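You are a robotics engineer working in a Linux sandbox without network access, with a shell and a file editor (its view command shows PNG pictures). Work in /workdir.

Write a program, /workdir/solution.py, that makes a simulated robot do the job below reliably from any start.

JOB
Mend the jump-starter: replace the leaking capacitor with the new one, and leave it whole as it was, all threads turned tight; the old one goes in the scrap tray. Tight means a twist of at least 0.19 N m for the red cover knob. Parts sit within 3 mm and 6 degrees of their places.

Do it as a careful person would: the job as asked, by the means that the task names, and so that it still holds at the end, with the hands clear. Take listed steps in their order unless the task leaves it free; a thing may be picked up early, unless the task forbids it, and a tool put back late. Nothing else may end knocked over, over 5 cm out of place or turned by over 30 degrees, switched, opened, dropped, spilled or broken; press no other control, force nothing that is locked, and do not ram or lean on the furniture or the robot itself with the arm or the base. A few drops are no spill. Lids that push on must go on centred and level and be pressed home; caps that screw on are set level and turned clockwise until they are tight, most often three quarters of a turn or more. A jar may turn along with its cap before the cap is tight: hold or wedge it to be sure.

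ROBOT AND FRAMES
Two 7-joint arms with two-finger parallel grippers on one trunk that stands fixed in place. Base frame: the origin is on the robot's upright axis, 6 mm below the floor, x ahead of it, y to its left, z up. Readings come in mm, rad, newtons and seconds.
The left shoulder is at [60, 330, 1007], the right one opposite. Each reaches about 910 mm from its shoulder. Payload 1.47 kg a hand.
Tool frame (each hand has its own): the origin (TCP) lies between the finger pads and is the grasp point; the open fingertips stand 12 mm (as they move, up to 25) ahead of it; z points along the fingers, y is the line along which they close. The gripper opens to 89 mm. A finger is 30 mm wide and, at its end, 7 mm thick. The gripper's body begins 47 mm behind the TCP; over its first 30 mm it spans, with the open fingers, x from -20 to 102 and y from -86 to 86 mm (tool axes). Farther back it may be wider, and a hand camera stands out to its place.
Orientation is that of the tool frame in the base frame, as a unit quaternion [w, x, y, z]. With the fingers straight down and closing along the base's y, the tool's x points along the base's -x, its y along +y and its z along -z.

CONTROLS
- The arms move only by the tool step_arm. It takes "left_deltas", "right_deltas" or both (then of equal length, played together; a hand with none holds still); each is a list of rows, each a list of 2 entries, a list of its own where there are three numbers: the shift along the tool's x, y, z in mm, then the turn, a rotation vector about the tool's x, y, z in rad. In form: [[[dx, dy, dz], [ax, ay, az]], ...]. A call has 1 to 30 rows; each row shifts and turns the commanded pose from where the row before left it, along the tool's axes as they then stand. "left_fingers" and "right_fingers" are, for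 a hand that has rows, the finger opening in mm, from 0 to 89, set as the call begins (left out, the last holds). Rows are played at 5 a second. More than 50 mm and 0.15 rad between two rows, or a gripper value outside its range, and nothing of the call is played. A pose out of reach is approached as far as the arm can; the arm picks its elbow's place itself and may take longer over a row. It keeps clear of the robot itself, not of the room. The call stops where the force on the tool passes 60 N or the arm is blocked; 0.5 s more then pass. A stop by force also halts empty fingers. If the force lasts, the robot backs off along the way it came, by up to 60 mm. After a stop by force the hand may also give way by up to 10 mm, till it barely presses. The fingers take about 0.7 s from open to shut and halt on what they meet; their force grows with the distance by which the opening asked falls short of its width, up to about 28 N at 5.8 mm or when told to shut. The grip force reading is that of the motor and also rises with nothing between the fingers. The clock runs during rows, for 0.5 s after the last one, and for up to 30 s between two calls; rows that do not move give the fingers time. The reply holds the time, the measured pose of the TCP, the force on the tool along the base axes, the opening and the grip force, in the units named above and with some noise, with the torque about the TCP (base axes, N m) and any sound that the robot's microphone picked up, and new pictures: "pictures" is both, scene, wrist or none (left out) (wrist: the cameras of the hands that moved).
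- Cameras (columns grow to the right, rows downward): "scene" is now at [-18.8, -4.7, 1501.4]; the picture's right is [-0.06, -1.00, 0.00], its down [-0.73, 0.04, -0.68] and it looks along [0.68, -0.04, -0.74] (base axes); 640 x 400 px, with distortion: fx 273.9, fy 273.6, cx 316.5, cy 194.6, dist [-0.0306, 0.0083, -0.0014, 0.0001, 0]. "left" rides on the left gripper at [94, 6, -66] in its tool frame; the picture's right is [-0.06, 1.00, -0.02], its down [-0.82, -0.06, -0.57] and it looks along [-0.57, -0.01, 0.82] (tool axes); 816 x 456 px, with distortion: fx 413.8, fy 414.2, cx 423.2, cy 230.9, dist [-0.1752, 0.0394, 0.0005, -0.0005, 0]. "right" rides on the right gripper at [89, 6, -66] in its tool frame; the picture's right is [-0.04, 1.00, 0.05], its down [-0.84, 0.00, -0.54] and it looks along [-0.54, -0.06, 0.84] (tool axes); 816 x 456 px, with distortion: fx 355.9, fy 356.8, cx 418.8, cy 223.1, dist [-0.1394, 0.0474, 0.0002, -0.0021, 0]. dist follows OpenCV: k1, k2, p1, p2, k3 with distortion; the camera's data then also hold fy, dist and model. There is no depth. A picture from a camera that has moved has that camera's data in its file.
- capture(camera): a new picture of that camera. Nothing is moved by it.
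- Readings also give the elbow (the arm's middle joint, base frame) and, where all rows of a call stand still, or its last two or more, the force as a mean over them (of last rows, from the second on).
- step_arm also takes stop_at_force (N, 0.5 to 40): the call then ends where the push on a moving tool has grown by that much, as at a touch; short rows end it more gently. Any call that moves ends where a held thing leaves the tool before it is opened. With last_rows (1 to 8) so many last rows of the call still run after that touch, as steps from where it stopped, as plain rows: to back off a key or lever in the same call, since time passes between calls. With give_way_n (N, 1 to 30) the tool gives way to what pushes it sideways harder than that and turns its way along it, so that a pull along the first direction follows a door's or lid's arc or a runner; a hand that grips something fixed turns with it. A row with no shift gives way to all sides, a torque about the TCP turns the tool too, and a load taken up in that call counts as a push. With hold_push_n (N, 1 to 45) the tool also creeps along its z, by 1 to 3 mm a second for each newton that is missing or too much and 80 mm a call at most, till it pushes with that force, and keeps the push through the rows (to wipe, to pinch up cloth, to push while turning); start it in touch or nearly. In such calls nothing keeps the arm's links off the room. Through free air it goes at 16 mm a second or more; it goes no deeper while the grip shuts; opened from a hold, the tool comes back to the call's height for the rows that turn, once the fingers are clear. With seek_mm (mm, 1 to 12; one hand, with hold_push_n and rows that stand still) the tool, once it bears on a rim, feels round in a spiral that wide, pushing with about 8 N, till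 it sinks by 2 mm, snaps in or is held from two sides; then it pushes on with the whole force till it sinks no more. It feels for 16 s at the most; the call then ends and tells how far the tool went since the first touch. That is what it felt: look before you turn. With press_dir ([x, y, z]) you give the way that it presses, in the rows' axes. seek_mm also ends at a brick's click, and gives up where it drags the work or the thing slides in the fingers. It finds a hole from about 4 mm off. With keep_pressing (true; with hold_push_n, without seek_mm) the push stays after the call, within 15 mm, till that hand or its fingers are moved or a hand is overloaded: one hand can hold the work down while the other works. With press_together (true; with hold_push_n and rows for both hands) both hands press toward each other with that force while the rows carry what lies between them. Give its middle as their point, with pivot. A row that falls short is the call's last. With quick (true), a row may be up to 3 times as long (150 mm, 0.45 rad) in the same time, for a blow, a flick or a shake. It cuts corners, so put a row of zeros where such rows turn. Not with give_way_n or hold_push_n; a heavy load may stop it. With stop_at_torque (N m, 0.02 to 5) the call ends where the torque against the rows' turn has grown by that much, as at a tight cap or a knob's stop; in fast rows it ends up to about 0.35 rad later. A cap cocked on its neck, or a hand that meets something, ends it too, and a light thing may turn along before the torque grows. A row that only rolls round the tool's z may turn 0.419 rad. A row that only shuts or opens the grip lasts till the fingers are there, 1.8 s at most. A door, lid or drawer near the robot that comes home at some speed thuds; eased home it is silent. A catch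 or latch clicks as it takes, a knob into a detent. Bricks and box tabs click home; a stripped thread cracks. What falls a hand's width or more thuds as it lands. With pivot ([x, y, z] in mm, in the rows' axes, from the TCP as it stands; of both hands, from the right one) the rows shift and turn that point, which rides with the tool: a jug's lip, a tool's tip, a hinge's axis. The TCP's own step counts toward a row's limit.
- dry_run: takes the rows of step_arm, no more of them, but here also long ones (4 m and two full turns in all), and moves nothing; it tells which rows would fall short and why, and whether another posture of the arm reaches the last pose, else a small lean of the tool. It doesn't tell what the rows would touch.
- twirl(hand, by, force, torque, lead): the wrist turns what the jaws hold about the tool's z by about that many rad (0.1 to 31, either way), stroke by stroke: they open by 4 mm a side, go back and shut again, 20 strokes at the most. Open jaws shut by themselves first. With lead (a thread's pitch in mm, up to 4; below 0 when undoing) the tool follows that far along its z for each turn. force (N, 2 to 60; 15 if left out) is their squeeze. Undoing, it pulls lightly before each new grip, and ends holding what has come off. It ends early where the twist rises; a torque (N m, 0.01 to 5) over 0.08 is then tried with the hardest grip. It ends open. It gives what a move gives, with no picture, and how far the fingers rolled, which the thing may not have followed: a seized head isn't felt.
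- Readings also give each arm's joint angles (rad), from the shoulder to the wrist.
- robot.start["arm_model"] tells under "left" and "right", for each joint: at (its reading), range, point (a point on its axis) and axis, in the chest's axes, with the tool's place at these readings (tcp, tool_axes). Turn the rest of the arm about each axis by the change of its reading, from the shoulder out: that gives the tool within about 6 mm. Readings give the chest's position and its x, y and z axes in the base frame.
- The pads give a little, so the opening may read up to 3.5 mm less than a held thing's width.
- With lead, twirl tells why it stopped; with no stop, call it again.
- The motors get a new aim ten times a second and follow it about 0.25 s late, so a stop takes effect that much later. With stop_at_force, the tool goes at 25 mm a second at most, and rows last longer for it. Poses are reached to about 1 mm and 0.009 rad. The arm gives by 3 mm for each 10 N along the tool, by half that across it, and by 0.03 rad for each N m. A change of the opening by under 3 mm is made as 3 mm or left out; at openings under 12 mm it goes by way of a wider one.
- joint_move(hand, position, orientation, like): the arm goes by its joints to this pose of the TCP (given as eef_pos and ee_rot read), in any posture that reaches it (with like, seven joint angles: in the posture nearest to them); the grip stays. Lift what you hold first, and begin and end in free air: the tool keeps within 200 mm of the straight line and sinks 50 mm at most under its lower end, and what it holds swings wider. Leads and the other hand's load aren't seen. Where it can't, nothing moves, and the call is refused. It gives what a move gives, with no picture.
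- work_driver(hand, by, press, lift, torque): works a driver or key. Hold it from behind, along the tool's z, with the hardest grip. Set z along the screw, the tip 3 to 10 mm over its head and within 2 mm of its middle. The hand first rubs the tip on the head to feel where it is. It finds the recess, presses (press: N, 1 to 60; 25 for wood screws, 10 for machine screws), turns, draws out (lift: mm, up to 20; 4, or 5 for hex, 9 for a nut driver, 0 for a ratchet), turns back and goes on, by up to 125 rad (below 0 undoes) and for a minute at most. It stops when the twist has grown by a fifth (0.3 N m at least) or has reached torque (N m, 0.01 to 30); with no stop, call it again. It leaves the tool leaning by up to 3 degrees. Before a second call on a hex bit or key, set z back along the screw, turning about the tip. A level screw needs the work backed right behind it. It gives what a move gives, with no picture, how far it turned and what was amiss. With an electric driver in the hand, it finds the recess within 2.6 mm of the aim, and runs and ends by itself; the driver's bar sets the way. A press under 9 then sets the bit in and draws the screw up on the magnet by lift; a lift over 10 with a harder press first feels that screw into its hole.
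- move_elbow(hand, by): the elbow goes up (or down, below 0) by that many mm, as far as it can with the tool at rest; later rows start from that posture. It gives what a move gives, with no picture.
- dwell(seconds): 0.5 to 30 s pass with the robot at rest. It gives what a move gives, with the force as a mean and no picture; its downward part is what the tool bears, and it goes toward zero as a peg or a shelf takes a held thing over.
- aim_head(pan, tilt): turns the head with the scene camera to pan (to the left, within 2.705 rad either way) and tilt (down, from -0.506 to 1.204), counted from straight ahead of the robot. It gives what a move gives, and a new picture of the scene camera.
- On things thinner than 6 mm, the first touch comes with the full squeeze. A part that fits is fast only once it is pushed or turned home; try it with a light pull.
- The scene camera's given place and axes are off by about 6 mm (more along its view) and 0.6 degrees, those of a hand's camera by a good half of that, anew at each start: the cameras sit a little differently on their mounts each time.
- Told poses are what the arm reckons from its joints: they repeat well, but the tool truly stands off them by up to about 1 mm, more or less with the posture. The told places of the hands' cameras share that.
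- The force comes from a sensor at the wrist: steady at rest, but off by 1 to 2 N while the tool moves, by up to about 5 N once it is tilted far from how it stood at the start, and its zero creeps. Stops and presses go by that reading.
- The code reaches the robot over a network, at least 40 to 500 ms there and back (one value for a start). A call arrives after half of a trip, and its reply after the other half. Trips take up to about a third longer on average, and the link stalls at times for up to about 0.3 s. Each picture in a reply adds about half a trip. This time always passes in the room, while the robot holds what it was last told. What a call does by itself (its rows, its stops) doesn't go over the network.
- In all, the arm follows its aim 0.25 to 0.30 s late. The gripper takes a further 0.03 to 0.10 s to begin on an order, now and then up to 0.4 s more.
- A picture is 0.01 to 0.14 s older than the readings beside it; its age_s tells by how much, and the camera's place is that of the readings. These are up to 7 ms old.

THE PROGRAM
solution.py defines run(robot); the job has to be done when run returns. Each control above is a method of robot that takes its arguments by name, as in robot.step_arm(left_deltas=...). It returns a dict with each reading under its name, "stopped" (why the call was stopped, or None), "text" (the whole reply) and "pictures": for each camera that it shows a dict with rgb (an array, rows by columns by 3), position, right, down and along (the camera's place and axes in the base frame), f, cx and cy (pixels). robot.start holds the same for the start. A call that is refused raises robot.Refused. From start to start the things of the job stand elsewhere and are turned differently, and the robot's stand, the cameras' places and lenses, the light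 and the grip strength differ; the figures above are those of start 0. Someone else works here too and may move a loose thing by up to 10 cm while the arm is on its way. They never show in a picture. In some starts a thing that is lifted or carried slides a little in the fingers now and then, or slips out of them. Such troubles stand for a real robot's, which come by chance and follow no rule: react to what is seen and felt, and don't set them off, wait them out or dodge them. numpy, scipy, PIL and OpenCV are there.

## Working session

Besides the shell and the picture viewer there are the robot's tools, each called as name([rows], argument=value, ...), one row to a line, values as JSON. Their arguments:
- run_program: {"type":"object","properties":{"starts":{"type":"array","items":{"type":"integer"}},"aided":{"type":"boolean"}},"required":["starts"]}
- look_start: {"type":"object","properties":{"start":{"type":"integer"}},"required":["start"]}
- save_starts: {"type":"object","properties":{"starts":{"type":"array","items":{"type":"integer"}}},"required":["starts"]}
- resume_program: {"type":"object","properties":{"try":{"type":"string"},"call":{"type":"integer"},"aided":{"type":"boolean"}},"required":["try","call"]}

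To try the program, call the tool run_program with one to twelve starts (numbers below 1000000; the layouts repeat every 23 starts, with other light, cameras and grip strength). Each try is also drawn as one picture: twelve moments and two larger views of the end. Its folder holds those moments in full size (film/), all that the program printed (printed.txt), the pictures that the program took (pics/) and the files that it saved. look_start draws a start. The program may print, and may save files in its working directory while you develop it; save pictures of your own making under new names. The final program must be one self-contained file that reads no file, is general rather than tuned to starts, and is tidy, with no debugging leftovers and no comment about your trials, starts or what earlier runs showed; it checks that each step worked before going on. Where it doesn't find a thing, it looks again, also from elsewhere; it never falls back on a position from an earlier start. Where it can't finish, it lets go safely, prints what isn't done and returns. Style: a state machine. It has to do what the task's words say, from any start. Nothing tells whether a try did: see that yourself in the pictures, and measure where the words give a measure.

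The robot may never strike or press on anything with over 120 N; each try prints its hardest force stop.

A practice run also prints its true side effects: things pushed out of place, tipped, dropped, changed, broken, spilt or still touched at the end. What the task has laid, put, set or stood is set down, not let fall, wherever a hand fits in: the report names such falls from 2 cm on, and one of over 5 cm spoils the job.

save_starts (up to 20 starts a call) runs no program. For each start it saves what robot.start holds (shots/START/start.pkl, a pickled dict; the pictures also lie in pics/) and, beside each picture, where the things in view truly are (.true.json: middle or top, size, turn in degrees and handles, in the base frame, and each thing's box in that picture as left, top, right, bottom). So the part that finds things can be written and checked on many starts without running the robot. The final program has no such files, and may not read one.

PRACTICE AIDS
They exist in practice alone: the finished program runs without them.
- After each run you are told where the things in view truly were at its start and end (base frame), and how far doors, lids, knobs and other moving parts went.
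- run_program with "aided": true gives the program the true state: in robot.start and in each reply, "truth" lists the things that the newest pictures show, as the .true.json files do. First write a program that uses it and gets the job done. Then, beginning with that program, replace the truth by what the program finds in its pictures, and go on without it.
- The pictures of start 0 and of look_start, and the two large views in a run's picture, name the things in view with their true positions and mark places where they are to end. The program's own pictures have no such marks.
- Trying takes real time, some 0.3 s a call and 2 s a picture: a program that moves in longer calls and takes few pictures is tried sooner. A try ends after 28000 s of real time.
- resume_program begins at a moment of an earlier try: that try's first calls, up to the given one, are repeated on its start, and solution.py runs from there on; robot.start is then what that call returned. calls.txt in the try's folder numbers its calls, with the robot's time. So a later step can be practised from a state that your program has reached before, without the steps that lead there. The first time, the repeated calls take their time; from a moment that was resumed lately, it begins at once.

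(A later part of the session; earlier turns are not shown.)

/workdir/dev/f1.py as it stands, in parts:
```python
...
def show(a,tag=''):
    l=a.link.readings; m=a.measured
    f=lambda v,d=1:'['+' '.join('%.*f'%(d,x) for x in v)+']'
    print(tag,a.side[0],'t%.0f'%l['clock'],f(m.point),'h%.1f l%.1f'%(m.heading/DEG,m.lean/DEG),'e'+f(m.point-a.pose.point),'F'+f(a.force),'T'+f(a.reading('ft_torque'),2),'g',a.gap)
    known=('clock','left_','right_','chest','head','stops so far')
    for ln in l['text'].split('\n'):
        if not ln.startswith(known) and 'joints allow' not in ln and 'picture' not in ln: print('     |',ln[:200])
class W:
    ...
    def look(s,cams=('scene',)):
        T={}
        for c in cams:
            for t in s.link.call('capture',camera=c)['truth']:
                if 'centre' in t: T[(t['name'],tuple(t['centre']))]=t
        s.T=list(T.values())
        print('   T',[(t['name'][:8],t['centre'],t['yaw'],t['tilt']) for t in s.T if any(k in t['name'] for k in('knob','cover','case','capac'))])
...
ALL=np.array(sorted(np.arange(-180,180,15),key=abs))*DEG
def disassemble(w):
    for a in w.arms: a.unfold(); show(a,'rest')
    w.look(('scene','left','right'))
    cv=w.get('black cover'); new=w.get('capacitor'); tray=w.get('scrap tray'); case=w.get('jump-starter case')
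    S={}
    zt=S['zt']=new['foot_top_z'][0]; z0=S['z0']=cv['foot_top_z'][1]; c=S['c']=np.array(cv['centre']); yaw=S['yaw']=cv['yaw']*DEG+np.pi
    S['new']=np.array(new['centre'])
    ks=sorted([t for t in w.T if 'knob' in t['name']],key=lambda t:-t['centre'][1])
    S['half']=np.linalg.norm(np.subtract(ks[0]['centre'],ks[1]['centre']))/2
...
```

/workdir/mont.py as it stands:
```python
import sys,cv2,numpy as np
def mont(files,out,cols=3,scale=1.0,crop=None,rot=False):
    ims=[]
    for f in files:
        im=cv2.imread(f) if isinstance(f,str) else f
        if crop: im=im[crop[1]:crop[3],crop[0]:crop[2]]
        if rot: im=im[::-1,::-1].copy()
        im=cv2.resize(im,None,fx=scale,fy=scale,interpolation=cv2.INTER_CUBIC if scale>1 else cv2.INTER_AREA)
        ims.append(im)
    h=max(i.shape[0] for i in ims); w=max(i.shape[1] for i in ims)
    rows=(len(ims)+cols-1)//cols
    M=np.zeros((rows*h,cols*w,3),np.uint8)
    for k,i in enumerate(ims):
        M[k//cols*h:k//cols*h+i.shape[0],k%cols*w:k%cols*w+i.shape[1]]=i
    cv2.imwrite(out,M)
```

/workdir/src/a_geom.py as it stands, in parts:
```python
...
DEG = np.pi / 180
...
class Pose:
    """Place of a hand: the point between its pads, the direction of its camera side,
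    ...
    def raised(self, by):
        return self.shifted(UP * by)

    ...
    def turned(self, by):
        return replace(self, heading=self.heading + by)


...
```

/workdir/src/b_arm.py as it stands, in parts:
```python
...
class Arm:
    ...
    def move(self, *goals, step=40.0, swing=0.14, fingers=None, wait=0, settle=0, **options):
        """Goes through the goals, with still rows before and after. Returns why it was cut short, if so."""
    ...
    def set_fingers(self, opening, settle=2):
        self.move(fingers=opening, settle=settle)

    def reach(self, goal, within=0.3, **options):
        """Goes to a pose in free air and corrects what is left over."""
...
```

run_program(starts=[2,3,4], aided=true)

```text
start 2: the program crashed; ended at 188 s after 74 calls; force stops 0; side effects: jump knob1 is still touched; picture: runs/013_start2/film.png
truly, at the start (base frame, mm): capacitor middle [552.0, 8.0, 763.0], turned -42.0 degrees; black cover middle [643.0, 9.0, 794.0], turned -89.0 degrees; red cover knob middle [641.0, 76.0, 822.0], turned -89.0 degrees; red cover knob middle [644.0, -58.0, 822.0], turned -89.0 degrees; jump scrap top [624.0, -173.0, 737.0], turned -81.0 degrees; boxed cell middle [567.0, -319.0, 753.0], turned -93.0 degrees; scrap tray middle [624.0, -173.0, 748.0], turned -81.0 degrees; card pack middle [692.0, -362.0, 746.0], turned -128.0 degrees; jump-starter case middle [642.0, 9.0, 779.0], turned -89.0 degrees; shipping label middle [647.0, -494.0, 809.0], turned -90.0 degrees; label feeder middle [680.0, -493.0, 771.0], turned -90.0 degrees
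truly, at the end (base frame, mm): capacitor middle [552.0, 8.0, 763.0], turned -42.0 degrees; black cover middle [642.0, 10.0, 794.0], turned -88.0 degrees; red cover knob middle [642.0, 148.0, 741.0], turned 38.0 degrees; red cover knob middle [643.0, -59.0, 849.0], turned 98.0 degrees; jump scrap top [624.0, -173.0, 737.0], turned -81.0 degrees; jump-starter case middle [641.0, 10.0, 779.0], turned -88.0 degrees; scrap tray middle [624.0, -173.0, 748.0], turned -81.0 degrees; leaflet middle [830.0, 11.0, 866.0], turned -90.0 degrees; boxed cell middle [567.0, -319.0, 753.0], turned -93.0 degrees; card pack middle [692.0, -362.0, 746.0], turned -128.0 degrees; shipping label middle [647.0, -494.0, 809.0], turned -90.0 degrees; label feeder middle [680.0, -493.0, 771.0], turned -90.0 degrees
truly, parts that move: shipping box left bottom flap turns from 90 (shut) to 0 (open) degrees: 0 at the start, 0 to 0 on the way, 0 at the end; shipping box front bottom flap turns from 90 (shut) to 0 (open) degrees: 0 at the start, 0 to 0 on the way, 0 at the end
Traceback (most recent call last):
  File "solution.py", line 349, in run
    w=W(robot); S=disassemble(w)
                  ~~~~~~~~~~~^^^
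  File "solution.py", line 335, in disassemble
    travel(w,a,q,zh); a.move(q.raised(8),step=25,settle=1); a.move(q.raised(-3),step=1.5,stop_at_force=2); show(a,'set')
    ~~~~~~^^^^^^^^^^
  File "solution.py", line 298, in travel
    a.reach(goal.at_height(zh),**k)
            ^^^^^^^^^^^^^^
AttributeError: 'NoneType' object has no attribute 'at_height'

start 3: the program ran to its end; ended at 687 s after 329 calls; force stops 0; side effects: none; picture: runs/013_start3/film.png
truly, at the start (base frame, mm): capacitor middle [772.0, 218.0, 766.0], turned -94.0 degrees; black cover middle [672.0, 149.0, 797.0], turned -98.0 degrees; red cover knob middle [682.0, 216.0, 825.0], turned -98.0 degrees; red cover knob middle [663.0, 82.0, 825.0], turned -98.0 degrees; jump scrap top [664.0, -12.0, 740.0], turned -97.0 degrees; boxed cell middle [629.0, -161.0, 755.0], turned -114.0 degrees; jump-starter case middle [671.0, 149.0, 782.0], turned -98.0 degrees; scrap tray middle [664.0, -12.0, 750.0], turned -97.0 degrees; card pack middle [715.0, -199.0, 747.0], turned -92.0 degrees; shipping label middle [697.0, -331.0, 811.0], turned -88.0 degrees; label feeder middle [730.0, -330.0, 773.0], turned -88.0 degrees
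truly, at the end (base frame, mm): black cover middle [675.0, 148.0, 797.0], turned -103.0 degrees; red cover knob middle [689.0, 214.0, 825.0], turned 62.0 degrees; red cover knob middle [659.0, 82.0, 825.0], turned 77.0 degrees; leaking capacitor middle [665.0, -13.0, 770.0], turned -135.0 degrees; jump scrap top [664.0, -12.0, 740.0], turned -97.0 degrees; shipping label middle [697.0, -331.0, 811.0], turned -88.0 degrees; label feeder middle [730.0, -330.0, 773.0], turned -88.0 degrees; boxed cell middle [629.0, -161.0, 755.0], turned -114.0 degrees; jump-starter case middle [673.0, 148.0, 782.0], turned -103.0 degrees; card pack middle [715.0, -199.0, 747.0], turned -92.0 degrees; shipping box left bottom flap middle [718.0, -469.0, 744.0], turned to 0.0 degrees (shut 90.0, open 0.0); shipping box front bottom flap middle [693.0, -486.0, 738.0], turned to -0.0 degrees (shut 90.0, open 0.0); shipping box back bottom flap middle [581.0, -586.0, 747.0], turned to 0.0 degrees (shut 90.0, open 0.0); shipping box left wall middle [773.0, -530.0, 744.0], turned to 2.0 degrees (shut 90.0, open 0.0); scrap tray middle [664.0, -12.0, 750.0], turned -97.0 degrees; shipping box back wall middle [639.0, -650.0, 747.0], turned to 178.0 degrees (shut 90.0, open 0.0)
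truly, parts that move: shipping box left bottom flap turns from 90 (shut) to 0 (open) degrees: 0 at the start, 0 to 0 on the way, 0 at the end; shipping box front bottom flap turns from 90 (shut) to 0 (open) degrees: -0 at the start, -0 to -0 on the way, -0 at the end; shipping box back bottom flap turns from 90 (shut) to 0 (open) degrees: 0 at the start, 0 to 0 on the way, 0 at the end; shipping box right bottom flap turns from 90 (shut) to 0 (open) degrees: -0 at the start, -0 to -0 on the way, -0 at the end; shipping box left wall turns from 90 (shut) to 0 (open) degrees: 2 at the start, 2 to 2 on the way, 2 at the end; shipping box back wall turns from 90 (shut) to 0 (open) degrees: 178 at the start, 178 to 178 on the way, 178 at the end

start 4: the program crashed; ended at 246 s after 79 calls; force stops 0; side effects: jump knob1 is still touched; picture: runs/013_start4/film.png
truly, at the start (base frame, mm): capacitor middle [691.0, 232.0, 781.0], turned -123.0 degrees; black cover middle [707.0, 45.0, 814.0], turned -85.0 degrees; red cover knob middle [701.0, 117.0, 844.0], turned -85.0 degrees; red cover knob middle [714.0, -28.0, 844.0], turned -85.0 degrees; jump scrap top [652.0, -130.0, 752.0], turned -86.0 degrees; boxed cell middle [589.0, -259.0, 767.0], turned -130.0 degrees; jump-starter case middle [706.0, 44.0, 798.0], turned -85.0 degrees; scrap tray middle [652.0, -130.0, 763.0], turned -86.0 degrees
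truly, at the end (base frame, mm): capacitor middle [691.0, 232.0, 781.0], turned -123.0 degrees; black cover middle [705.0, 43.0, 814.0], turned -86.0 degrees; red cover knob middle [637.0, 184.0, 756.0], turned -138.0 degrees; red cover knob middle [710.0, -29.0, 850.0], turned -80.0 degrees; jump scrap top [652.0, -130.0, 752.0], turned -86.0 degrees; jump-starter case middle [704.0, 43.0, 798.0], turned -86.0 degrees; scrap tray middle [652.0, -130.0, 763.0], turned -86.0 degrees; leaflet middle [931.0, 32.0, 881.0], turned -93.0 degrees; boxed cell middle [589.0, -259.0, 767.0], turned -130.0 degrees; card pack middle [676.0, -293.0, 760.0], turned -131.0 degrees; label feeder middle [711.0, -460.0, 786.0], turned -90.0 degrees
truly, parts that move: shipping box left bottom flap turns from 90 (shut) to 0 (open) degrees: 0 at the start, 0 to 0 on the way, 0 at the end; shipping box front bottom flap turns from 90 (shut) to 0 (open) degrees: 0 at the start, 0 to 0 on the way, 0 at the end; shipping box left wall turns from 90 (shut) to 0 (open) degrees: 2 at the start, 2 to 2 on the way, 2 at the end
Traceback (most recent call last):
  File "solution.py", line 349, in run
    w=W(robot); S=disassemble(w)
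                  ~~~~~~~~~~~^^^
  File "solution.py", line 334, in disassemble
    q=best_pose(a,at_height(kp,zt+2),p.lean,a.bearing(kp)+ALL,42,B,zh)
                  ~~~~~~~~~^^^^^^^^^
  File "solution.py", line 31, in at_height
    return np.array([point[0], point[1], z], float)
                     ~~~~~^^^
TypeError: 'NoneType' object is not subscriptable
```

```bash
cd /workdir; grep -v "^   T" runs/013_start3/log.txt | cut -c1-210
```

```text
rest l t5 [559.8 320.0 970.4] h109.8 l-0.1 e[0.0 0.0 0.0] F[0.1 -0.2 0.1] T[0.03 0.01 0.01] g 88.8
rest r t10 [560.0 -320.0 970.0] h-110.0 l-0.1 e[0.0 0.0 0.0] F[-0.2 -0.4 0.1] T[0.05 -0.03 0.00] g 88.8
plan left Pose(point=array([682. , 216. , 832.3]), heading=np.float64(-0.7048667016045435), lean=np.float64(0.0)) 3.141592653589793
on knob l t24 [681.9 216.4 832.9] h-40.7 l-0.3 e[-0.1 0.4 0.6] F[-0.3 -0.1 -0.1] T[0.01 -0.04 0.00] g 42.0
turn 4.5 l t75 [682.1 216.4 839.6] h139.4 l0.2 e[0.1 0.4 0.8] F[-0.6 -0.2 -4.8] T[0.15 -0.18 0.04] g 26.0
turn 5.0 l t82 [681.5 217.0 840.8] h139.5 l0.1 e[-0.5 1.0 1.5] F[0.0 0.2 -4.9] T[0.02 -0.04 0.04] g 26.0
turn 5.5 l t89 [681.6 216.7 841.2] h139.6 l0.1 e[-0.4 0.7 1.4] F[-1.1 0.3 -5.0] T[0.04 -0.03 0.02] g 26.0
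turn 6.0 l t96 [681.5 216.9 841.9] h139.4 l0.2 e[-0.5 0.9 1.6] F[0.1 0.3 -5.1] T[0.04 -0.05 0.02] g 26.0
turn 6.5 l t103 [681.5 216.7 844.8] h139.3 l-0.0 e[-0.5 0.7 4.0] F[-0.1 0.0 -0.4] T[0.00 -0.01 0.00] g 26.0
set l t115 [682.1 289.2 754.6] h71.1 l0.3 e[0.0 0.0 0.0] F[0.1 0.2 0.0] T[-0.03 0.00 0.01] g 26.0
     | stopped in row 6 (left hand): the force on the tool changed by as much as was asked; the commanded pose now lies on the row's line, as far along as the tool got
plan left Pose(point=array([663. ,  82. , 832.3]), heading=np.float64(-0.9137887007750864), lean=np.float64(0.0)) 3.141592653589793
on knob l t131 [662.9 82.2 832.0] h-52.3 l-0.3 e[-0.1 0.2 -0.3] F[0.0 -0.1 -0.2] T[0.01 -0.01 0.01] g 42.0
turn 4.5 l t181 [663.0 81.8 839.3] h127.7 l0.2 e[0.0 -0.2 0.5] F[-1.1 -2.4 -4.3] T[0.13 -0.20 0.04] g 25.2
turn 5.0 l t188 [662.8 82.2 839.8] h127.5 l0.5 e[-0.2 0.2 0.5] F[-0.1 -0.6 -5.5] T[0.20 -0.22 0.03] g 25.2
turn 5.5 l t195 [662.7 81.5 840.6] h127.5 l0.3 e[-0.3 -0.5 0.8] F[-0.8 -2.8 -4.7] T[0.04 -0.18 -0.01] g 25.2
turn 6.0 l t202 [663.0 81.9 841.5] h127.8 l0.3 e[-0.0 -0.1 1.2] F[-0.1 -0.1 -5.3] T[0.19 -0.18 0.03] g 25.2
turn 6.5 l t208 [662.9 81.8 844.5] h127.7 l0.1 e[-0.1 -0.2 3.7] F[0.0 -0.4 -0.5] T[0.05 -0.01 0.01] g 25.2
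set l t225 [552.0 49.5 753.8] h-134.3 l-0.4 e[0.0 0.0 0.0] F[0.2 -0.2 -0.2] T[0.05 0.00 0.01] g 25.2
     | stopped in row 6 (left hand): the force on the tool changed by as much as was asked; the commanded pose now lies on the row's line, as far along as the tool got
cover l t240 [671.4 149.4 800.3] h-98.3 l0.2 e[-0.6 0.4 0.0] F[0.0 -0.2 -0.4] T[0.01 -0.05 0.01] g 48.8
set l t251 [582.8 178.4 761.0] h-98.2 l0.2 e[0.0 0.0 0.0] F[0.1 0.2 -0.8] T[-0.04 0.04 0.00] g 48.8
     | stopped in row 8 (left hand): the force on the tool changed by as much as was asked; the commanded pose now lies on the row's line, as far along as the tool got
{'name': 'leaking capacitor', 'centre': [667.0, 108.0, 783.0], 'size': [33.0, 33.0, 60.0], 'yaw': -98.0, 'tilt': 0, 'foot_top_z': [753.0, 813.0]}
plan left Pose(point=array([667. , 108. , 798.3]), heading=1.4311699866353502, lean=np.float64(0.0)) Pose(point=array([664. , -12. , 785.3]), heading=np.float64(0.7853981633974483), lean=np.float64(0.0))
at old l t272 [667.4 108.2 798.9] h82.3 l0.0 e[0.4 0.2 0.6] F[0.1 -0.3 -0.3] T[0.04 0.01 0.01] g 52.4
grip l t273 [667.3 108.1 798.9] h82.3 l0.0 e[0.3 0.1 0.6] F[0.0 -0.4 -0.1] T[0.04 0.03 0.01] g 32.8
pull l t275 [667.3 108.1 803.9] h82.3 l0.0 e[0.3 0.1 0.6] F[0.2 -0.4 -0.9] T[0.07 0.02 0.00] g 32.8
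pull l t276 [667.4 108.2 808.5] h82.3 l0.0 e[0.4 0.2 0.2] F[0.1 -0.4 -0.9] T[0.05 0.00 0.00] g 32.8
pull l t278 [666.7 108.2 813.6] h82.1 l0.0 e[-0.3 0.2 0.3] F[0.1 -0.4 -0.8] T[0.06 0.01 -0.01] g 32.8
pull l t279 [666.6 108.5 818.5] h82.1 l0.0 e[-0.4 0.5 0.2] F[0.0 -0.4 -0.8] T[0.06 -0.01 -0.01] g 32.8
pull l t280 [666.9 108.7 823.4] h82.3 l0.0 e[-0.1 0.7 0.1] F[0.2 -0.3 -0.9] T[0.04 0.02 -0.01] g 32.8
pull l t282 [666.7 108.7 828.6] h82.3 l0.0 e[-0.3 0.7 0.3] F[0.1 -0.5 -0.8] T[0.07 0.02 0.00] g 32.8
set l t293 [664.6 -12.6 786.1] h44.7 l-0.1 e[0.0 0.0 0.0] F[0.2 -0.2 0.2] T[0.03 0.01 0.01] g 32.8
     | stopped in row 8 (left hand): the force on the tool changed by as much as was asked; the commanded pose now lies on the row's line, as far along as the tool got
plan left Pose(point=array([772.  , 218.  , 782.56]), heading=np.float64(0.0), lean=np.float64(0.08726646259971647)) Pose(point=array([667.  , 108.  , 799.56]), heading=1.4311699866353502, lean=np.float64(0.087
grip new l t309 [771.8 217.7 782.5] h0.1 l4.8 e[-0.2 -0.3 -0.0] F[0.1 -0.2 -0.4] T[0.04 0.01 0.01] g 32.8
in l t324 [667.0 108.7 824.7] h81.7 l4.8 e[-0.0 0.7 0.2] F[0.1 -0.2 -1.0] T[0.03 0.01 0.01] g 32.8
in l t326 [667.2 108.4 821.7] h81.7 l4.8 e[0.2 0.4 0.2] F[0.1 -0.3 -0.9] T[0.04 0.01 0.01] g 32.8
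in l t327 [667.1 108.7 819.0] h81.6 l4.9 e[0.1 0.7 0.5] F[0.1 -0.3 -1.0] T[0.04 0.01 0.01] g 32.8
in l t328 [667.1 108.5 816.0] h81.6 l4.9 e[0.1 0.5 0.5] F[0.2 -0.2 -0.9] T[0.03 0.02 0.01] g 32.8
in l t330 [667.1 108.5 812.9] h81.6 l4.9 e[0.1 0.5 0.4] F[0.1 -0.3 -1.0] T[0.05 0.00 0.01] g 32.8
in l t331 [667.2 108.6 809.4] h81.6 l4.9 e[0.2 0.6 -0.1] F[0.2 -0.3 -1.1] T[0.03 0.02 0.01] g 32.8
in l t333 [667.1 108.7 806.9] h81.6 l4.9 e[0.1 0.7 0.4] F[0.1 -0.3 -1.0] T[0.04 0.00 0.00] g 32.8
in l t334 [667.2 108.5 803.9] h81.7 l5.0 e[0.2 0.5 0.4] F[0.1 -0.3 -1.1] T[0.06 0.01 0.01] g 32.8
in l t336 [666.8 108.7 800.6] h81.6 l4.8 e[-0.2 0.7 0.1] F[0.3 -2.0 -0.9] T[-0.04 0.01 0.01] g 32.8
in l t337 [667.1 108.7 799.5] h81.6 l4.9 e[0.1 0.7 2.0] F[-1.3 -0.6 3.2] T[0.02 -0.01 0.01] g 32.8
seek l t354 [668.3 110.5 799.4] h82.0 l5.5 e[0.0 0.0 0.0] F[1.2 3.0 7.3] T[0.08 -0.10 0.03] g 32.8
     | the left tool went since the first touch: [1.0, 1.7, 0.0]
cover l t374 [582.8 179.0 762.0] h-98.0 l0.1 e[0.8 -0.0 0.7] F[-0.5 -0.5 -0.2] T[0.21 0.02 0.05] g 48.8
on l t383 [671.5 148.7 861.1] h-98.0 l0.0 e[-0.5 -0.3 -0.2] F[0.0 -0.2 -2.1] T[0.03 0.00 0.00] g 48.8
on l t384 [671.8 148.9 856.9] h-98.0 l0.0 e[-0.2 -0.1 -0.4] F[0.1 -0.3 -2.3] T[0.05 0.01 0.00] g 48.8
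on l t386 [672.2 148.5 853.0] h-98.0 l0.0 e[0.2 -0.5 -0.3] F[0.2 -0.3 -2.3] T[0.05 0.01 0.00] g 48.8
on l t387 [671.8 148.7 849.0] h-98.0 l0.0 e[-0.2 -0.3 -0.3] F[0.0 -0.3 -2.3] T[0.05 -0.01 0.01] g 48.8
on l t388 [671.7 148.7 845.2] h-98.0 l0.0 e[-0.3 -0.3 -0.1] F[0.1 -0.2 -2.3] T[0.04 0.01 0.01] g 48.8
on l t390 [672.4 148.4 841.2] h-98.0 l0.0 e[0.4 -0.6 -0.1] F[0.2 -0.3 -2.2] T[0.06 0.02 0.01] g 48.8
on l t391 [671.4 148.3 837.2] h-98.0 l0.0 e[-0.6 -0.7 -0.1] F[0.2 -0.3 -2.2] T[0.05 0.02 0.01] g 48.8
on l t393 [671.6 148.5 833.3] h-98.0 l0.0 e[-0.4 -0.5 0.0] F[0.1 -0.2 -2.4] T[0.03 0.00 0.00] g 48.8
on l t394 [671.6 148.2 829.1] h-98.0 l0.0 e[-0.4 -0.8 -0.2] F[0.1 -0.2 -2.3] T[0.03 0.01 0.00] g 48.8
on l t396 [671.8 148.3 825.3] h-98.0 l0.0 e[-0.2 -0.7 0.0] F[0.2 -0.4 -2.3] T[0.05 0.02 0.01] g 48.8
on l t397 [672.3 148.1 821.2] h-98.0 l0.0 e[0.3 -0.9 -0.1] F[0.1 -0.3 -2.4] T[0.04 0.01 0.00] g 48.8
on l t398 [672.0 148.9 816.8] h-98.0 l0.0 e[0.0 -0.1 -0.5] F[0.1 -0.3 -2.4] T[0.05 0.01 0.00] g 48.8
on l t400 [671.7 148.7 814.6] h-98.0 l0.0 e[-0.3 -0.3 1.3] F[-0.5 -0.2 1.3] T[0.17 -0.02 0.02] g 48.8
on l t401 [672.8 149.0 814.8] h-98.0 l-0.0 e[0.0 0.0 0.0] F[0.0 -0.4 0.1] T[0.09 0.00 0.02] g 48.8
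     | stopped in row 4 (left hand): the force on the tool changed by as much as was asked; the commanded pose now lies on the row's line, as far along as the tool got
seek l t406 [674.6 151.9 801.1] h-98.8 l0.0 e[0.0 0.0 0.0] F[-0.1 0.0 -1.0] T[-0.06 -0.04 0.01] g 48.8
     | the left tool went since the first touch: [1.5, 2.8, -13.3]
     | stopped in row 5 (left hand): it sank and bears again, or is held from two sides; the commanded pose is now the measured one
knob l t425 [681.7 289.0 750.6] h71.0 l-0.2 e[-0.3 0.0 0.3] F[0.1 -0.5 -0.8] T[0.08 0.01 0.00] g 26.0
touch l t440 [685.1 217.3 841.2] h140.4 l0.4 e[0.0 0.0 0.0] F[0.0 -0.1 -0.8] T[0.07 0.02 0.01] g 26.0
     | stopped in row 8 (left hand): the force on the tool changed by as much as was asked; the commanded pose now lies on the row's line, as far along as the tool got
seek l t458 [685.1 218.1 837.9] h140.6 l0.7 e[0.0 0.0 0.0] F[1.8 3.4 5.2] T[0.01 0.11 0.00] g 26.0
     | the left tool went since the first touch: [0.1, 0.7, -3.5]
turn 0 l t462 [684.9 217.9 837.4] h-40.2 l-0.0 e[-0.2 -0.2 -0.0] F[1.7 3.4 3.3] T[-0.06 0.15 0.02] g 26.0
turn 1 l t470 [683.8 214.5 834.6] h-40.9 l-0.2 e[-1.4 -3.6 -2.3] F[-0.8 1.0 -0.3] T[0.12 -0.19 0.02] g 26.0
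turn 2 l t476 [683.3 212.9 833.6] h-41.1 l-0.1 e[-1.8 -5.2 -2.8] F[0.0 -3.3 -0.8] T[0.09 -0.19 0.03] g 26.0
turn 3 l t483 [684.0 216.2 834.0] h-40.6 l-0.3 e[-1.1 -1.9 -1.9] F[-1.5 2.7 0.0] T[0.26 -0.01 0.01] g 26.0
turn 4 l t490 [684.0 214.8 834.2] h-40.6 l-0.1 e[-1.1 -3.3 -1.2] F[-0.8 1.1 -0.4] T[0.01 0.01 0.02] g 26.0
turn 5 l t496 [683.7 214.8 834.0] h-40.2 l-0.3 e[-1.4 -3.3 -0.9] F[-0.3 -0.1 -0.8] T[0.05 -0.01 -0.01] g 26.0
turn 6 l t503 [683.3 214.6 833.7] h-40.4 l-0.2 e[-1.8 -3.5 -0.7] F[0.5 -0.1 -0.6] T[0.24 -0.07 -0.03] g 26.0
turn 7 l t510 [683.2 214.3 833.9] h-40.4 l-0.3 e[-1.9 -3.8 -0.0] F[-0.6 -0.5 -0.7] T[0.30 -0.20 -0.02] g 26.0
turn 8 l t516 [683.1 214.5 833.8] h-40.5 l-0.3 e[-2.0 -3.6 0.4] F[-0.1 -0.4 -0.6] T[0.25 -0.06 -0.03] g 26.0
turn 9 l t523 [683.1 214.6 834.1] h-40.5 l-0.3 e[-2.0 -3.5 1.2] F[-0.2 -0.6 -0.4] T[0.30 -0.07 -0.02] g 26.0
turn 10 l t529 [683.2 214.6 834.1] h-40.3 l0.0 e[-1.9 -3.5 1.7] F[-0.1 -0.3 -0.8] T[0.28 -0.06 -0.02] g 26.0
turn 11 l t535 [683.7 215.1 833.4] h-40.2 l-0.1 e[-1.4 -3.0 1.5] F[-0.7 1.2 -0.7] T[0.32 -0.08 -0.02] g 26.0
turn 12 l t540 [683.7 214.6 833.9] h118.3 l-0.1 e[0.0 0.0 0.0] F[1.0 1.0 -1.0] T[0.01 -0.12 -0.05] g 26.0
     | stopped in row 5 (left hand): the torque grew by the amount asked; the commanded pose is now the measured one
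knob l t561 [552.7 48.4 750.6] h-149.7 l-0.0 e[0.7 -0.6 0.3] F[0.0 -0.2 -1.0] T[0.02 -0.01 0.01] g 26.0
touch l t578 [663.0 80.6 841.1] h127.5 l0.1 e[0.0 0.0 0.0] F[-0.3 -0.1 -0.9] T[0.03 -0.01 0.01] g 26.0
     | stopped in row 10 (left hand): the force on the tool changed by as much as was asked; the commanded pose now lies on the row's line, as far along as the tool got
seek l t595 [659.7 78.1 838.0] h127.7 l-0.4 e[0.0 0.0 0.0] F[0.3 -3.7 4.2] T[0.02 -0.14 0.03] g 26.0
     | the left tool went since the first touch: [-3.4, -2.6, -3.2]
turn 0 l t600 [659.7 77.9 837.5] h-52.0 l-0.2 e[0.0 -0.1 -0.0] F[-0.3 -3.9 3.9] T[0.15 -0.17 0.02] g 26.0
turn 1 l t607 [657.5 79.8 833.4] h-52.6 l-0.3 e[-2.2 1.8 -3.6] F[-1.1 -3.2 -0.4] T[0.09 -0.12 0.05] g 26.0
turn 2 l t613 [660.0 85.2 833.1] h-52.0 l-0.4 e[0.3 7.1 -3.4] F[1.2 2.7 -1.0] T[0.13 -0.03 0.03] g 26.0
turn 3 l t620 [659.0 81.6 833.2] h-52.1 l-0.4 e[-0.7 3.5 -2.8] F[0.5 -2.2 -1.0] T[0.03 -0.06 -0.01] g 26.0
turn 4 l t627 [658.9 81.9 833.3] h-52.0 l-0.6 e[-0.7 3.8 -2.2] F[-0.8 0.0 -1.1] T[0.15 -0.22 0.01] g 26.0
turn 5 l t635 [658.5 81.3 833.4] h-51.7 l-0.6 e[-1.1 3.2 -1.6] F[-1.1 -2.1 -1.2] T[0.02 0.00 0.01] g 26.0
turn 6 l t642 [659.3 81.5 832.5] h-52.1 l-0.4 e[-0.4 3.4 -2.0] F[-0.6 -2.3 -1.0] T[0.12 -0.30 -0.01] g 26.0
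turn 7 l t648 [659.1 81.7 833.5] h-52.0 l-0.6 e[-0.5 3.6 -0.5] F[-1.5 0.0 -1.2] T[0.07 -0.24 -0.02] g 26.0
turn 8 l t655 [659.1 82.0 833.2] h-52.0 l-0.5 e[-0.6 3.9 -0.3] F[-0.9 -0.6 -1.0] T[0.30 -0.24 -0.02] g 26.0
turn 9 l t661 [658.8 81.7 833.2] h-52.0 l-0.5 e[-0.9 3.6 0.2] F[-0.3 -0.3 -1.0] T[0.06 0.01 -0.02] g 26.0
turn 10 l t668 [659.3 81.5 833.4] h-52.0 l-0.4 e[-0.4 3.4 0.9] F[0.9 -2.6 -1.0] T[0.03 -0.02 0.02] g 26.0
turn 11 l t675 [659.1 81.8 833.0] h-51.8 l-0.5 e[-0.6 3.7 1.0] F[-0.7 -0.7 -0.9] T[0.27 -0.29 -0.03] g 26.0
turn 12 l t680 [658.7 82.7 834.3] h109.1 l0.3 e[0.0 0.0 0.0] F[-1.5 0.5 -0.7] T[0.12 -0.22 -0.03] g 26.0
     | stopped in row 5 (left hand): the torque grew by the amount asked; the commanded pose is now the measured one
```

```bash
cd /workdir && grep -E "^   T|^seek|^touch|turn 12" runs/013_start3/log.txt | tail -24 | sed -e "s/('leaking [^)]*)//; s/\.0//g" | cut -c1-220; ls runs/013_start3/pics/*.png | xargs -n1 basename | tr '\n' ' '; grep -v "^   T" runs/013_start4/log.txt | cut -c1-180 | tail -14
```

```text
   T [('capacito', [668, 111, 783], -12, 0), ('black co', [675, 151, 797], -99, 0), ('red cove', [553, 49, 743], -180, 0), , ('jump-sta', [673, 152, 782], -99, 0)]
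   T [('black co', [675, 151, 797], -99, 0), ('red cove', [553, 49, 743], -180, 0), , ('jump-sta', [673, 152, 782], -99, 0), ('red cove', [682, 289, 743], 14, 0)]
   T [('black co', [675, 151, 797], -99, 0), ('red cove', [682, 289, 743], 14, 0), ('red cove', [553, 49, 743], -180, 0), , ('jump-sta', [673, 152, 782], -99, 0)]
   T [('black co', [675, 151, 797], -99, 0), ('red cove', [682, 289, 743], 14, 0), ('red cove', [553, 49, 743], -180, 0), , ('jump-sta', [673, 152, 782], -99, 0)]
   T [('black co', [675, 151, 797], -99, 0), ('red cove', [685, 217, 840], 84, 1), ('red cove', [553, 49, 743], -180, 0), , ('jump-sta', [673, 152, 782], -99, 0)]
touch l t440 [685.1 217.3 841.2] h140.4 l0.4 e[0 0 0] F[0 -0.1 -0.8] T[07 02 01] g 26
   T [('black co', [675, 151, 797], -99, 0), ('red cove', [685, 217, 834], 84, 1), ('red cove', [553, 49, 743], -180, 0), , ('jump-sta', [673, 152, 782], -99, 0)]
seek l t458 [685.1 218.1 837.9] h140.6 l0.7 e[0 0 0] F[1.8 3.4 5.2] T[01 0.11 00] g 26
   T [('black co', [676, 151, 797], -99, 0), ('red cove', [685, 218, 831], 85, 0), ('red cove', [553, 49, 743], -180, 0), , ('jump-sta', [674, 152, 782], -99, 0)]
   T [('black co', [676, 151, 797], -99, 0), ('red cove', [685, 218, 830], -95, 0), ('red cove', [553, 49, 743], -180, 0), , ('jump-sta', [674, 151, 782], -99, 0)]
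   T [('black co', [675, 149, 797], -99, 0), ('red cove', [685, 215, 829], 85, 0), ('red cove', [553, 49, 743], -180, 0), , ('jump-sta', [673, 149, 782], -99, 0)]
turn 12 l t540 [683.7 214.6 833.9] h118.3 l-0.1 e[0 0 0] F[1 1 -1] T[01 -0.12 -05] g 26
   T [('black co', [674, 148, 797], -99, 0), ('red cove', [684, 214, 825], 65, 0), ('red cove', [553, 49, 743], -180, 0), , ('jump-sta', [672, 148, 782], -99, 0)]
   T [('black co', [674, 148, 797], -99, 0), ('red cove', [553, 49, 743], -180, 0), , ('jump-sta', [672, 148, 782], -99, 0)]
   T [('black co', [674, 148, 797], -99, 0), ('red cove', [553, 48, 743], -179, 0), , ('jump-sta', [672, 148, 782], -99, 0)]
   T [('black co', [674, 148, 797], -99, 0), ('red cove', [663, 81, 840], 98, 0), , ('jump-sta', [672, 148, 782], -99, 0)]
touch l t578 [663 80.6 841.1] h127.5 l0.1 e[0 0 0] F[-0.3 -0.1 -0.9] T[03 -01 01] g 26
   T [('black co', [674, 148, 797], -99, 0), ('red cove', [663, 81, 834], 98, 0), , ('jump-sta', [672, 148, 782], -99, 0)]
seek l t595 [659.7 78.1 838] h127.7 l-0.4 e[0 0 0] F[0.3 -3.7 4.2] T[02 -0.14 03] g 26
   T [('black co', [673, 144, 797], -101, 0), ('red cove', [660, 78, 831], 98, 0), , ('jump-sta', [671, 144, 782], -101, 0)]
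   T [('black co', [673, 144, 797], -101, 0), ('red cove', [660, 78, 830], -82, 0), , ('jump-sta', [671, 144, 782], -101, 0)]
   T [('black co', [673, 148, 797], -102, 0), ('red cove', [659, 82, 829], 98, 0), , ('jump-sta', [672, 148, 782], -102, 0)]
turn 12 l t680 [658.7 82.7 834.3] h109.1 l0.3 e[0 0 0] F[-1.5 0.5 -0.7] T[0.12 -0.22 -03] g 26
   T [('black co', [675, 148, 797], -103, 0), ('red cove', [659, 82, 825], 77, 0), , ('jump-sta', [673, 148, 782], -103, 0)]
000_left.png 000_right.png 000_scene.png 005_scene.png 006_left.png 007_right.png 143_scene.png 144_left.png 145_right.png 150_left.png 163_left.png 173_left.png 179_left.png 186_left.png 192_left.png 198_left.png 213_left.png 214_scene.png 219_left.png 225_left.png 232_left.png 248_left.png 250_left.png 253_left.png 254_scene.png 259_left.png 265_left.png 276_left.png 278_left.png 281_left.png 285_left.png 293_left.png 315_left.png 316_scene.png 322_left.png 328_left.png 337_left.png 339_left.png 341_left.png 346_left.png 353_left.png 375_left.png 376_scene.png rest l t5 [560.1 320.0 970.3] h110.1 l0.1 e[0.0 0.0 0.0] F[-0.1 -0.1 0.2] T[0.00 -0.01 0.00] g 88.9
rest r t10 [559.6 -320.6 970.1] h-110.2 l-0.1 e[0.0 0.0 0.0] F[0.1 0.0 0.2] T[0.00 0.01 0.00] g 88.9
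plan left Pose(point=array([701. , 117. , 851.3]), heading=np.float64(-0.8444130006805568), lean=np.float64(0.0)) 3.141592653589793
on knob l t25 [700.6 116.7 851.9] h-48.5 l-0.1 e[-0.4 -0.3 0.6] F[-0.2 -0.2 0.3] T[0.03 -0.02 0.01] g 41.6
turn 4.5 l t79 [699.7 118.1 858.2] h132.0 l0.4 e[-1.3 1.1 0.4] F[-1.6 2.6 -2.0] T[-0.06 0.21 0.00] g 28.1
turn 5.0 l t85 [700.2 117.3 860.9] h131.8 l-0.0 e[-0.8 0.3 2.6] F[-2.4 2.8 -0.6] T[0.06 0.08 0.00] g 28.1
set l t97 [637.3 184.8 766.2] h76.1 l0.3 e[0.0 0.0 0.0] F[0.3 0.0 0.5] T[-0.01 0.03 0.00] g 28.1
     | stopped in row 6 (left hand): the force on the tool changed by as much as was asked; the commanded pose now lies on the row's line, as far along as the tool got
plan right Pose(point=array([714.  , -28.  , 853.27]), heading=np.float64(-0.6145958644398146), lean=np.float64(0.13962634015954636)) 2.0943951023931953
on knob r t113 [714.0 -27.6 853.2] h-35.0 l7.9 e[0.0 0.4 -0.0] F[-0.2 -0.2 0.5] T[0.03 -0.04 0.03] g 42.4
turn 4.7 r t236 [709.9 -29.6 853.7] h84.6 l8.2 e[-4.1 -1.6 -6.2] F[3.9 1.4 -1.9] T[0.00 -0.04 0.00] g 27.3
turn 5.0 r t246 [709.6 -30.1 854.4] h84.9 l8.1 e[-4.4 -2.1 -5.8] F[0.5 0.0 0.4] T[0.01 0.03 0.00] g 27.3
```

```bash
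cd /workdir && sed -n 38,52p runs/013_start4/calls.txt | cut -c1-250; python3 -c "
from mont import mont
d='runs/013_start3/pics/'
mont([d+n+'.png' for n in ['005_scene','006_left','007_right','192_left','232_left','276_left']],'/tmp/m.png',cols=2,scale=1.0)
"
```

```text
38 94.8 s step_arm
39 96.6 s step_arm
40 97.9 s step_arm
41 99.4 s step_arm
42 101.1 s step_arm
43 104.2 s step_arm
44 105.5 s step_arm
45 106.8 s step_arm
46 108.1 s step_arm
47 109.4 s step_arm
48 110.7 s step_arm
49 112.0 s step_arm
50 113.3 s step_arm
51 117.8 s step_arm
52 122.5 s step_arm
```

View /tmp/m.png

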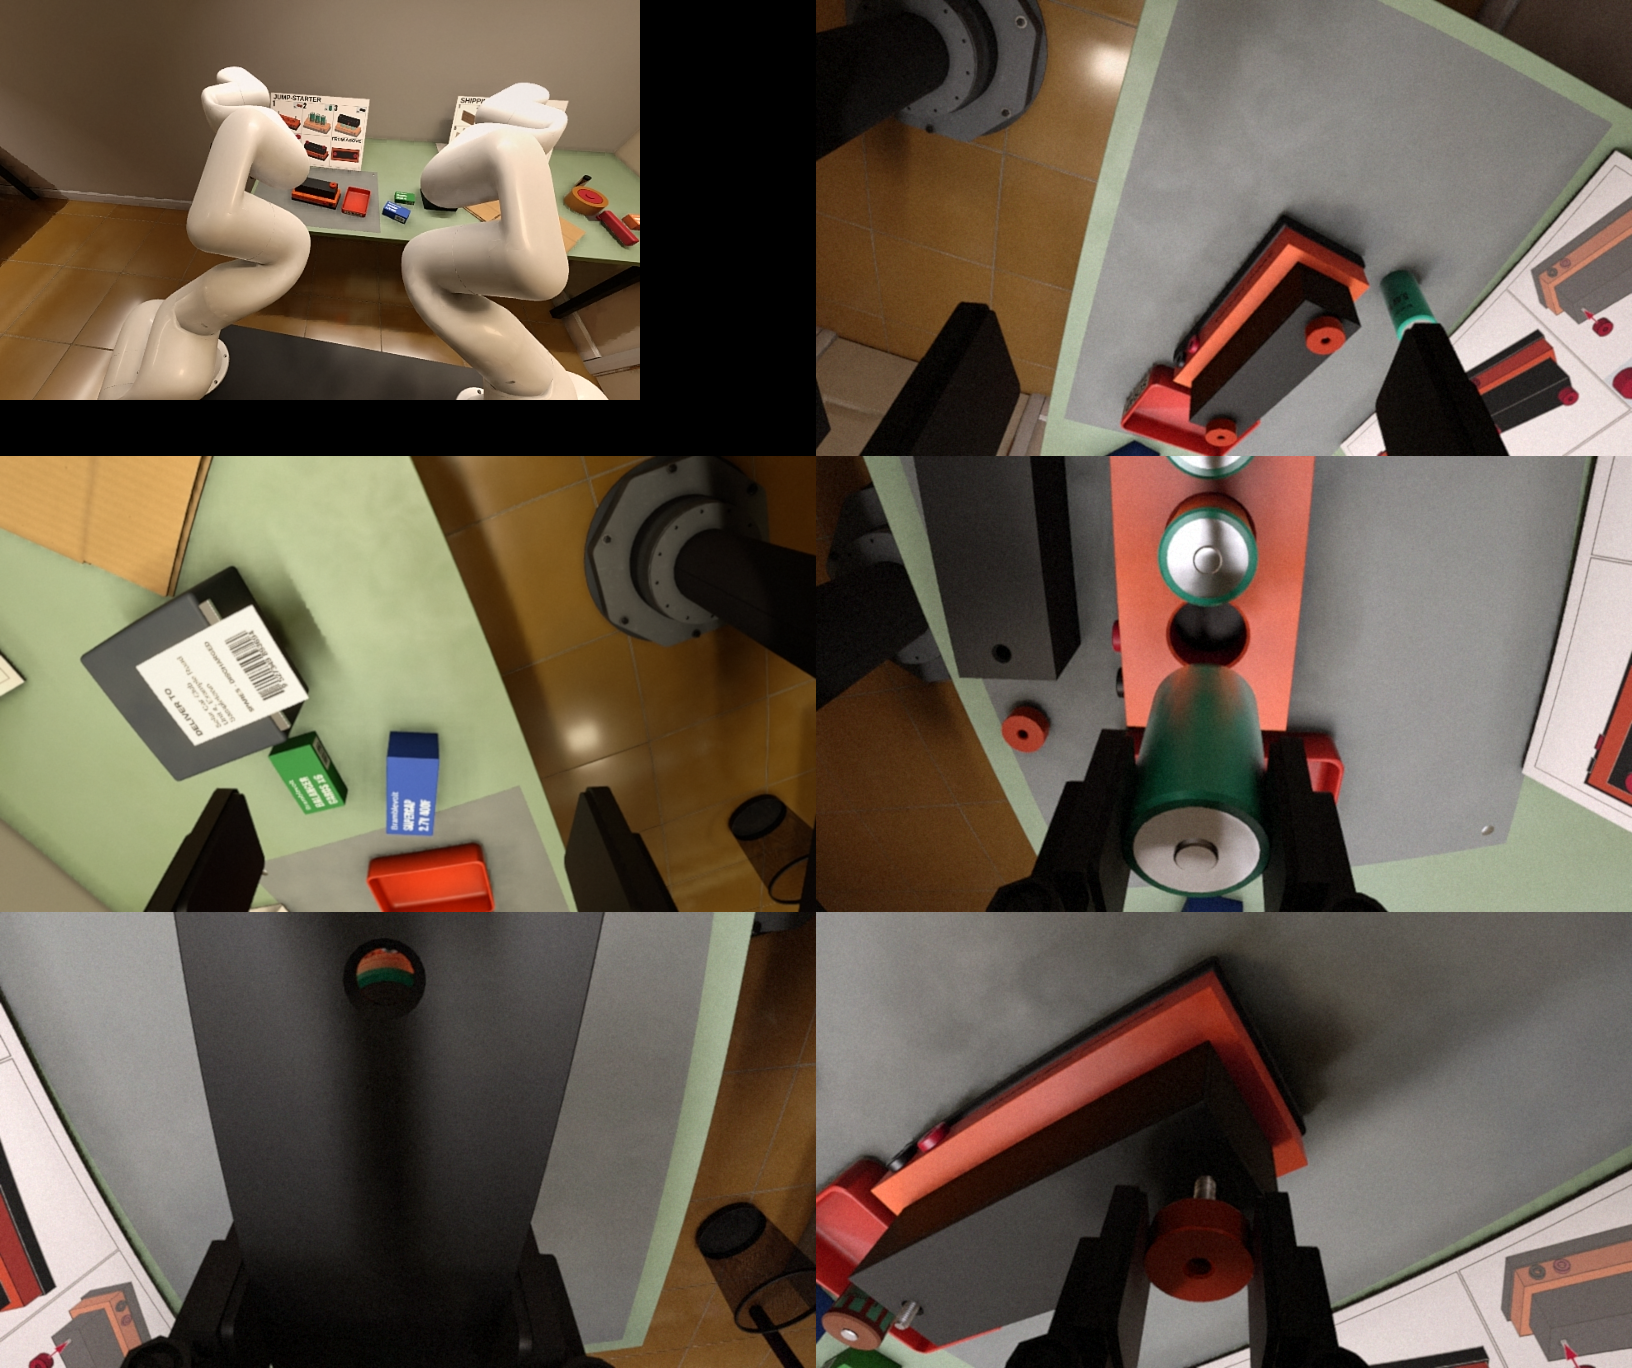

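```bash
cd /workdir && python3 - <<'EOF'
s=open('dev/f1.py').read()
head=s[:s.index('def disassemble')]
head=head.replace(" and 'joints allow' not in ln","")
open('dev/fh.py','w').write(head)
EOF
cat > dev/f2.py <<'EOF'
def run(robot):
    sys.stdout=open('log.txt','w',buffering=1)
    w=W(robot); a=w.R
    p=Pose(np.array([714,-28,853.3]),-0.6146,0.1396); sw=120*DEG
    a.reach(p); show(a,'on')
    for i in range(3):
        e=p.turned(sw).raised(sw/2/np.pi)
        a.set_fingers(0); show(a,'shut')
        a.move(e,swing=0.41); show(a,'turn')
        p=p.raised(sw/2/np.pi)
        a.set_fingers(42); show(a,'open')
        a.move(p,swing=0.41); show(a,'back')
    for i in range(3):
        e=p.turned(sw).raised(sw/2/np.pi)
        a.move(e,swing=0.41,fingers=0,wait=2); show(a,'turn')
        p=p.raised(sw/2/np.pi)
        a.move(e,p,swing=0.41,fingers=42,wait=1); show(a,'back')
    print(w.link.readings['text'])
    for i in range(3):
        e=p.turned(sw)
        a.move(e,swing=0.41); show(a,'free turn')
        a.move(p,swing=0.41); show(a,'back')
    w.look(('right',))
EOF
cat src/a_geom.py src/b_arm.py dev/fh.py dev/f2.py > solution.py
```

```text
(no output)
```

resume_program(try="013_start4", call=50, aided=true)

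```text
start 4: the program ran to its end; ended at 202 s after 29 calls; force stops 0; side effects: the hand isn't clear of jump cover; picture: runs/014_start4/film.png
truly, at the start (base frame, mm): capacitor middle [691.0, 232.0, 781.0], turned -123.0 degrees; black cover middle [707.0, 45.0, 814.0], turned -85.0 degrees; red cover knob middle [701.0, 117.0, 844.0], turned -85.0 degrees; red cover knob middle [714.0, -28.0, 844.0], turned -85.0 degrees; jump scrap top [652.0, -130.0, 752.0], turned -86.0 degrees; boxed cell middle [589.0, -259.0, 767.0], turned -130.0 degrees; jump-starter case middle [706.0, 44.0, 798.0], turned -85.0 degrees; scrap tray middle [652.0, -130.0, 763.0], turned -86.0 degrees
truly, at the end (base frame, mm): capacitor middle [691.0, 232.0, 781.0], turned -123.0 degrees; black cover middle [707.0, 44.0, 814.0], turned -85.0 degrees; red cover knob middle [637.0, 184.0, 756.0], turned -138.0 degrees; red cover knob middle [713.0, -28.0, 846.0], turned -81.0 degrees; jump scrap top [652.0, -130.0, 752.0], turned -86.0 degrees; jump-starter case middle [706.0, 44.0, 798.0], turned -85.0 degrees; scrap tray middle [652.0, -130.0, 763.0], turned -86.0 degrees; leaflet middle [931.0, 32.0, 881.0], turned -93.0 degrees; boxed cell middle [589.0, -259.0, 767.0], turned -130.0 degrees; card pack middle [676.0, -293.0, 760.0], turned -131.0 degrees; shipping label middle [678.0, -460.0, 823.0], turned -90.0 degrees; label feeder middle [711.0, -460.0, 786.0], turned -90.0 degrees
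truly, parts that move: shipping box left bottom flap turns from 90 (shut) to 0 (open) degrees: 0 at the start, 0 to 0 on the way, 0 at the end; shipping box front bottom flap turns from 90 (shut) to 0 (open) degrees: 0 at the start, 0 to 0 on the way, 0 at the end; shipping box left wall turns from 90 (shut) to 0 (open) degrees: 2 at the start, 2 to 2 on the way, 2 at the end
```

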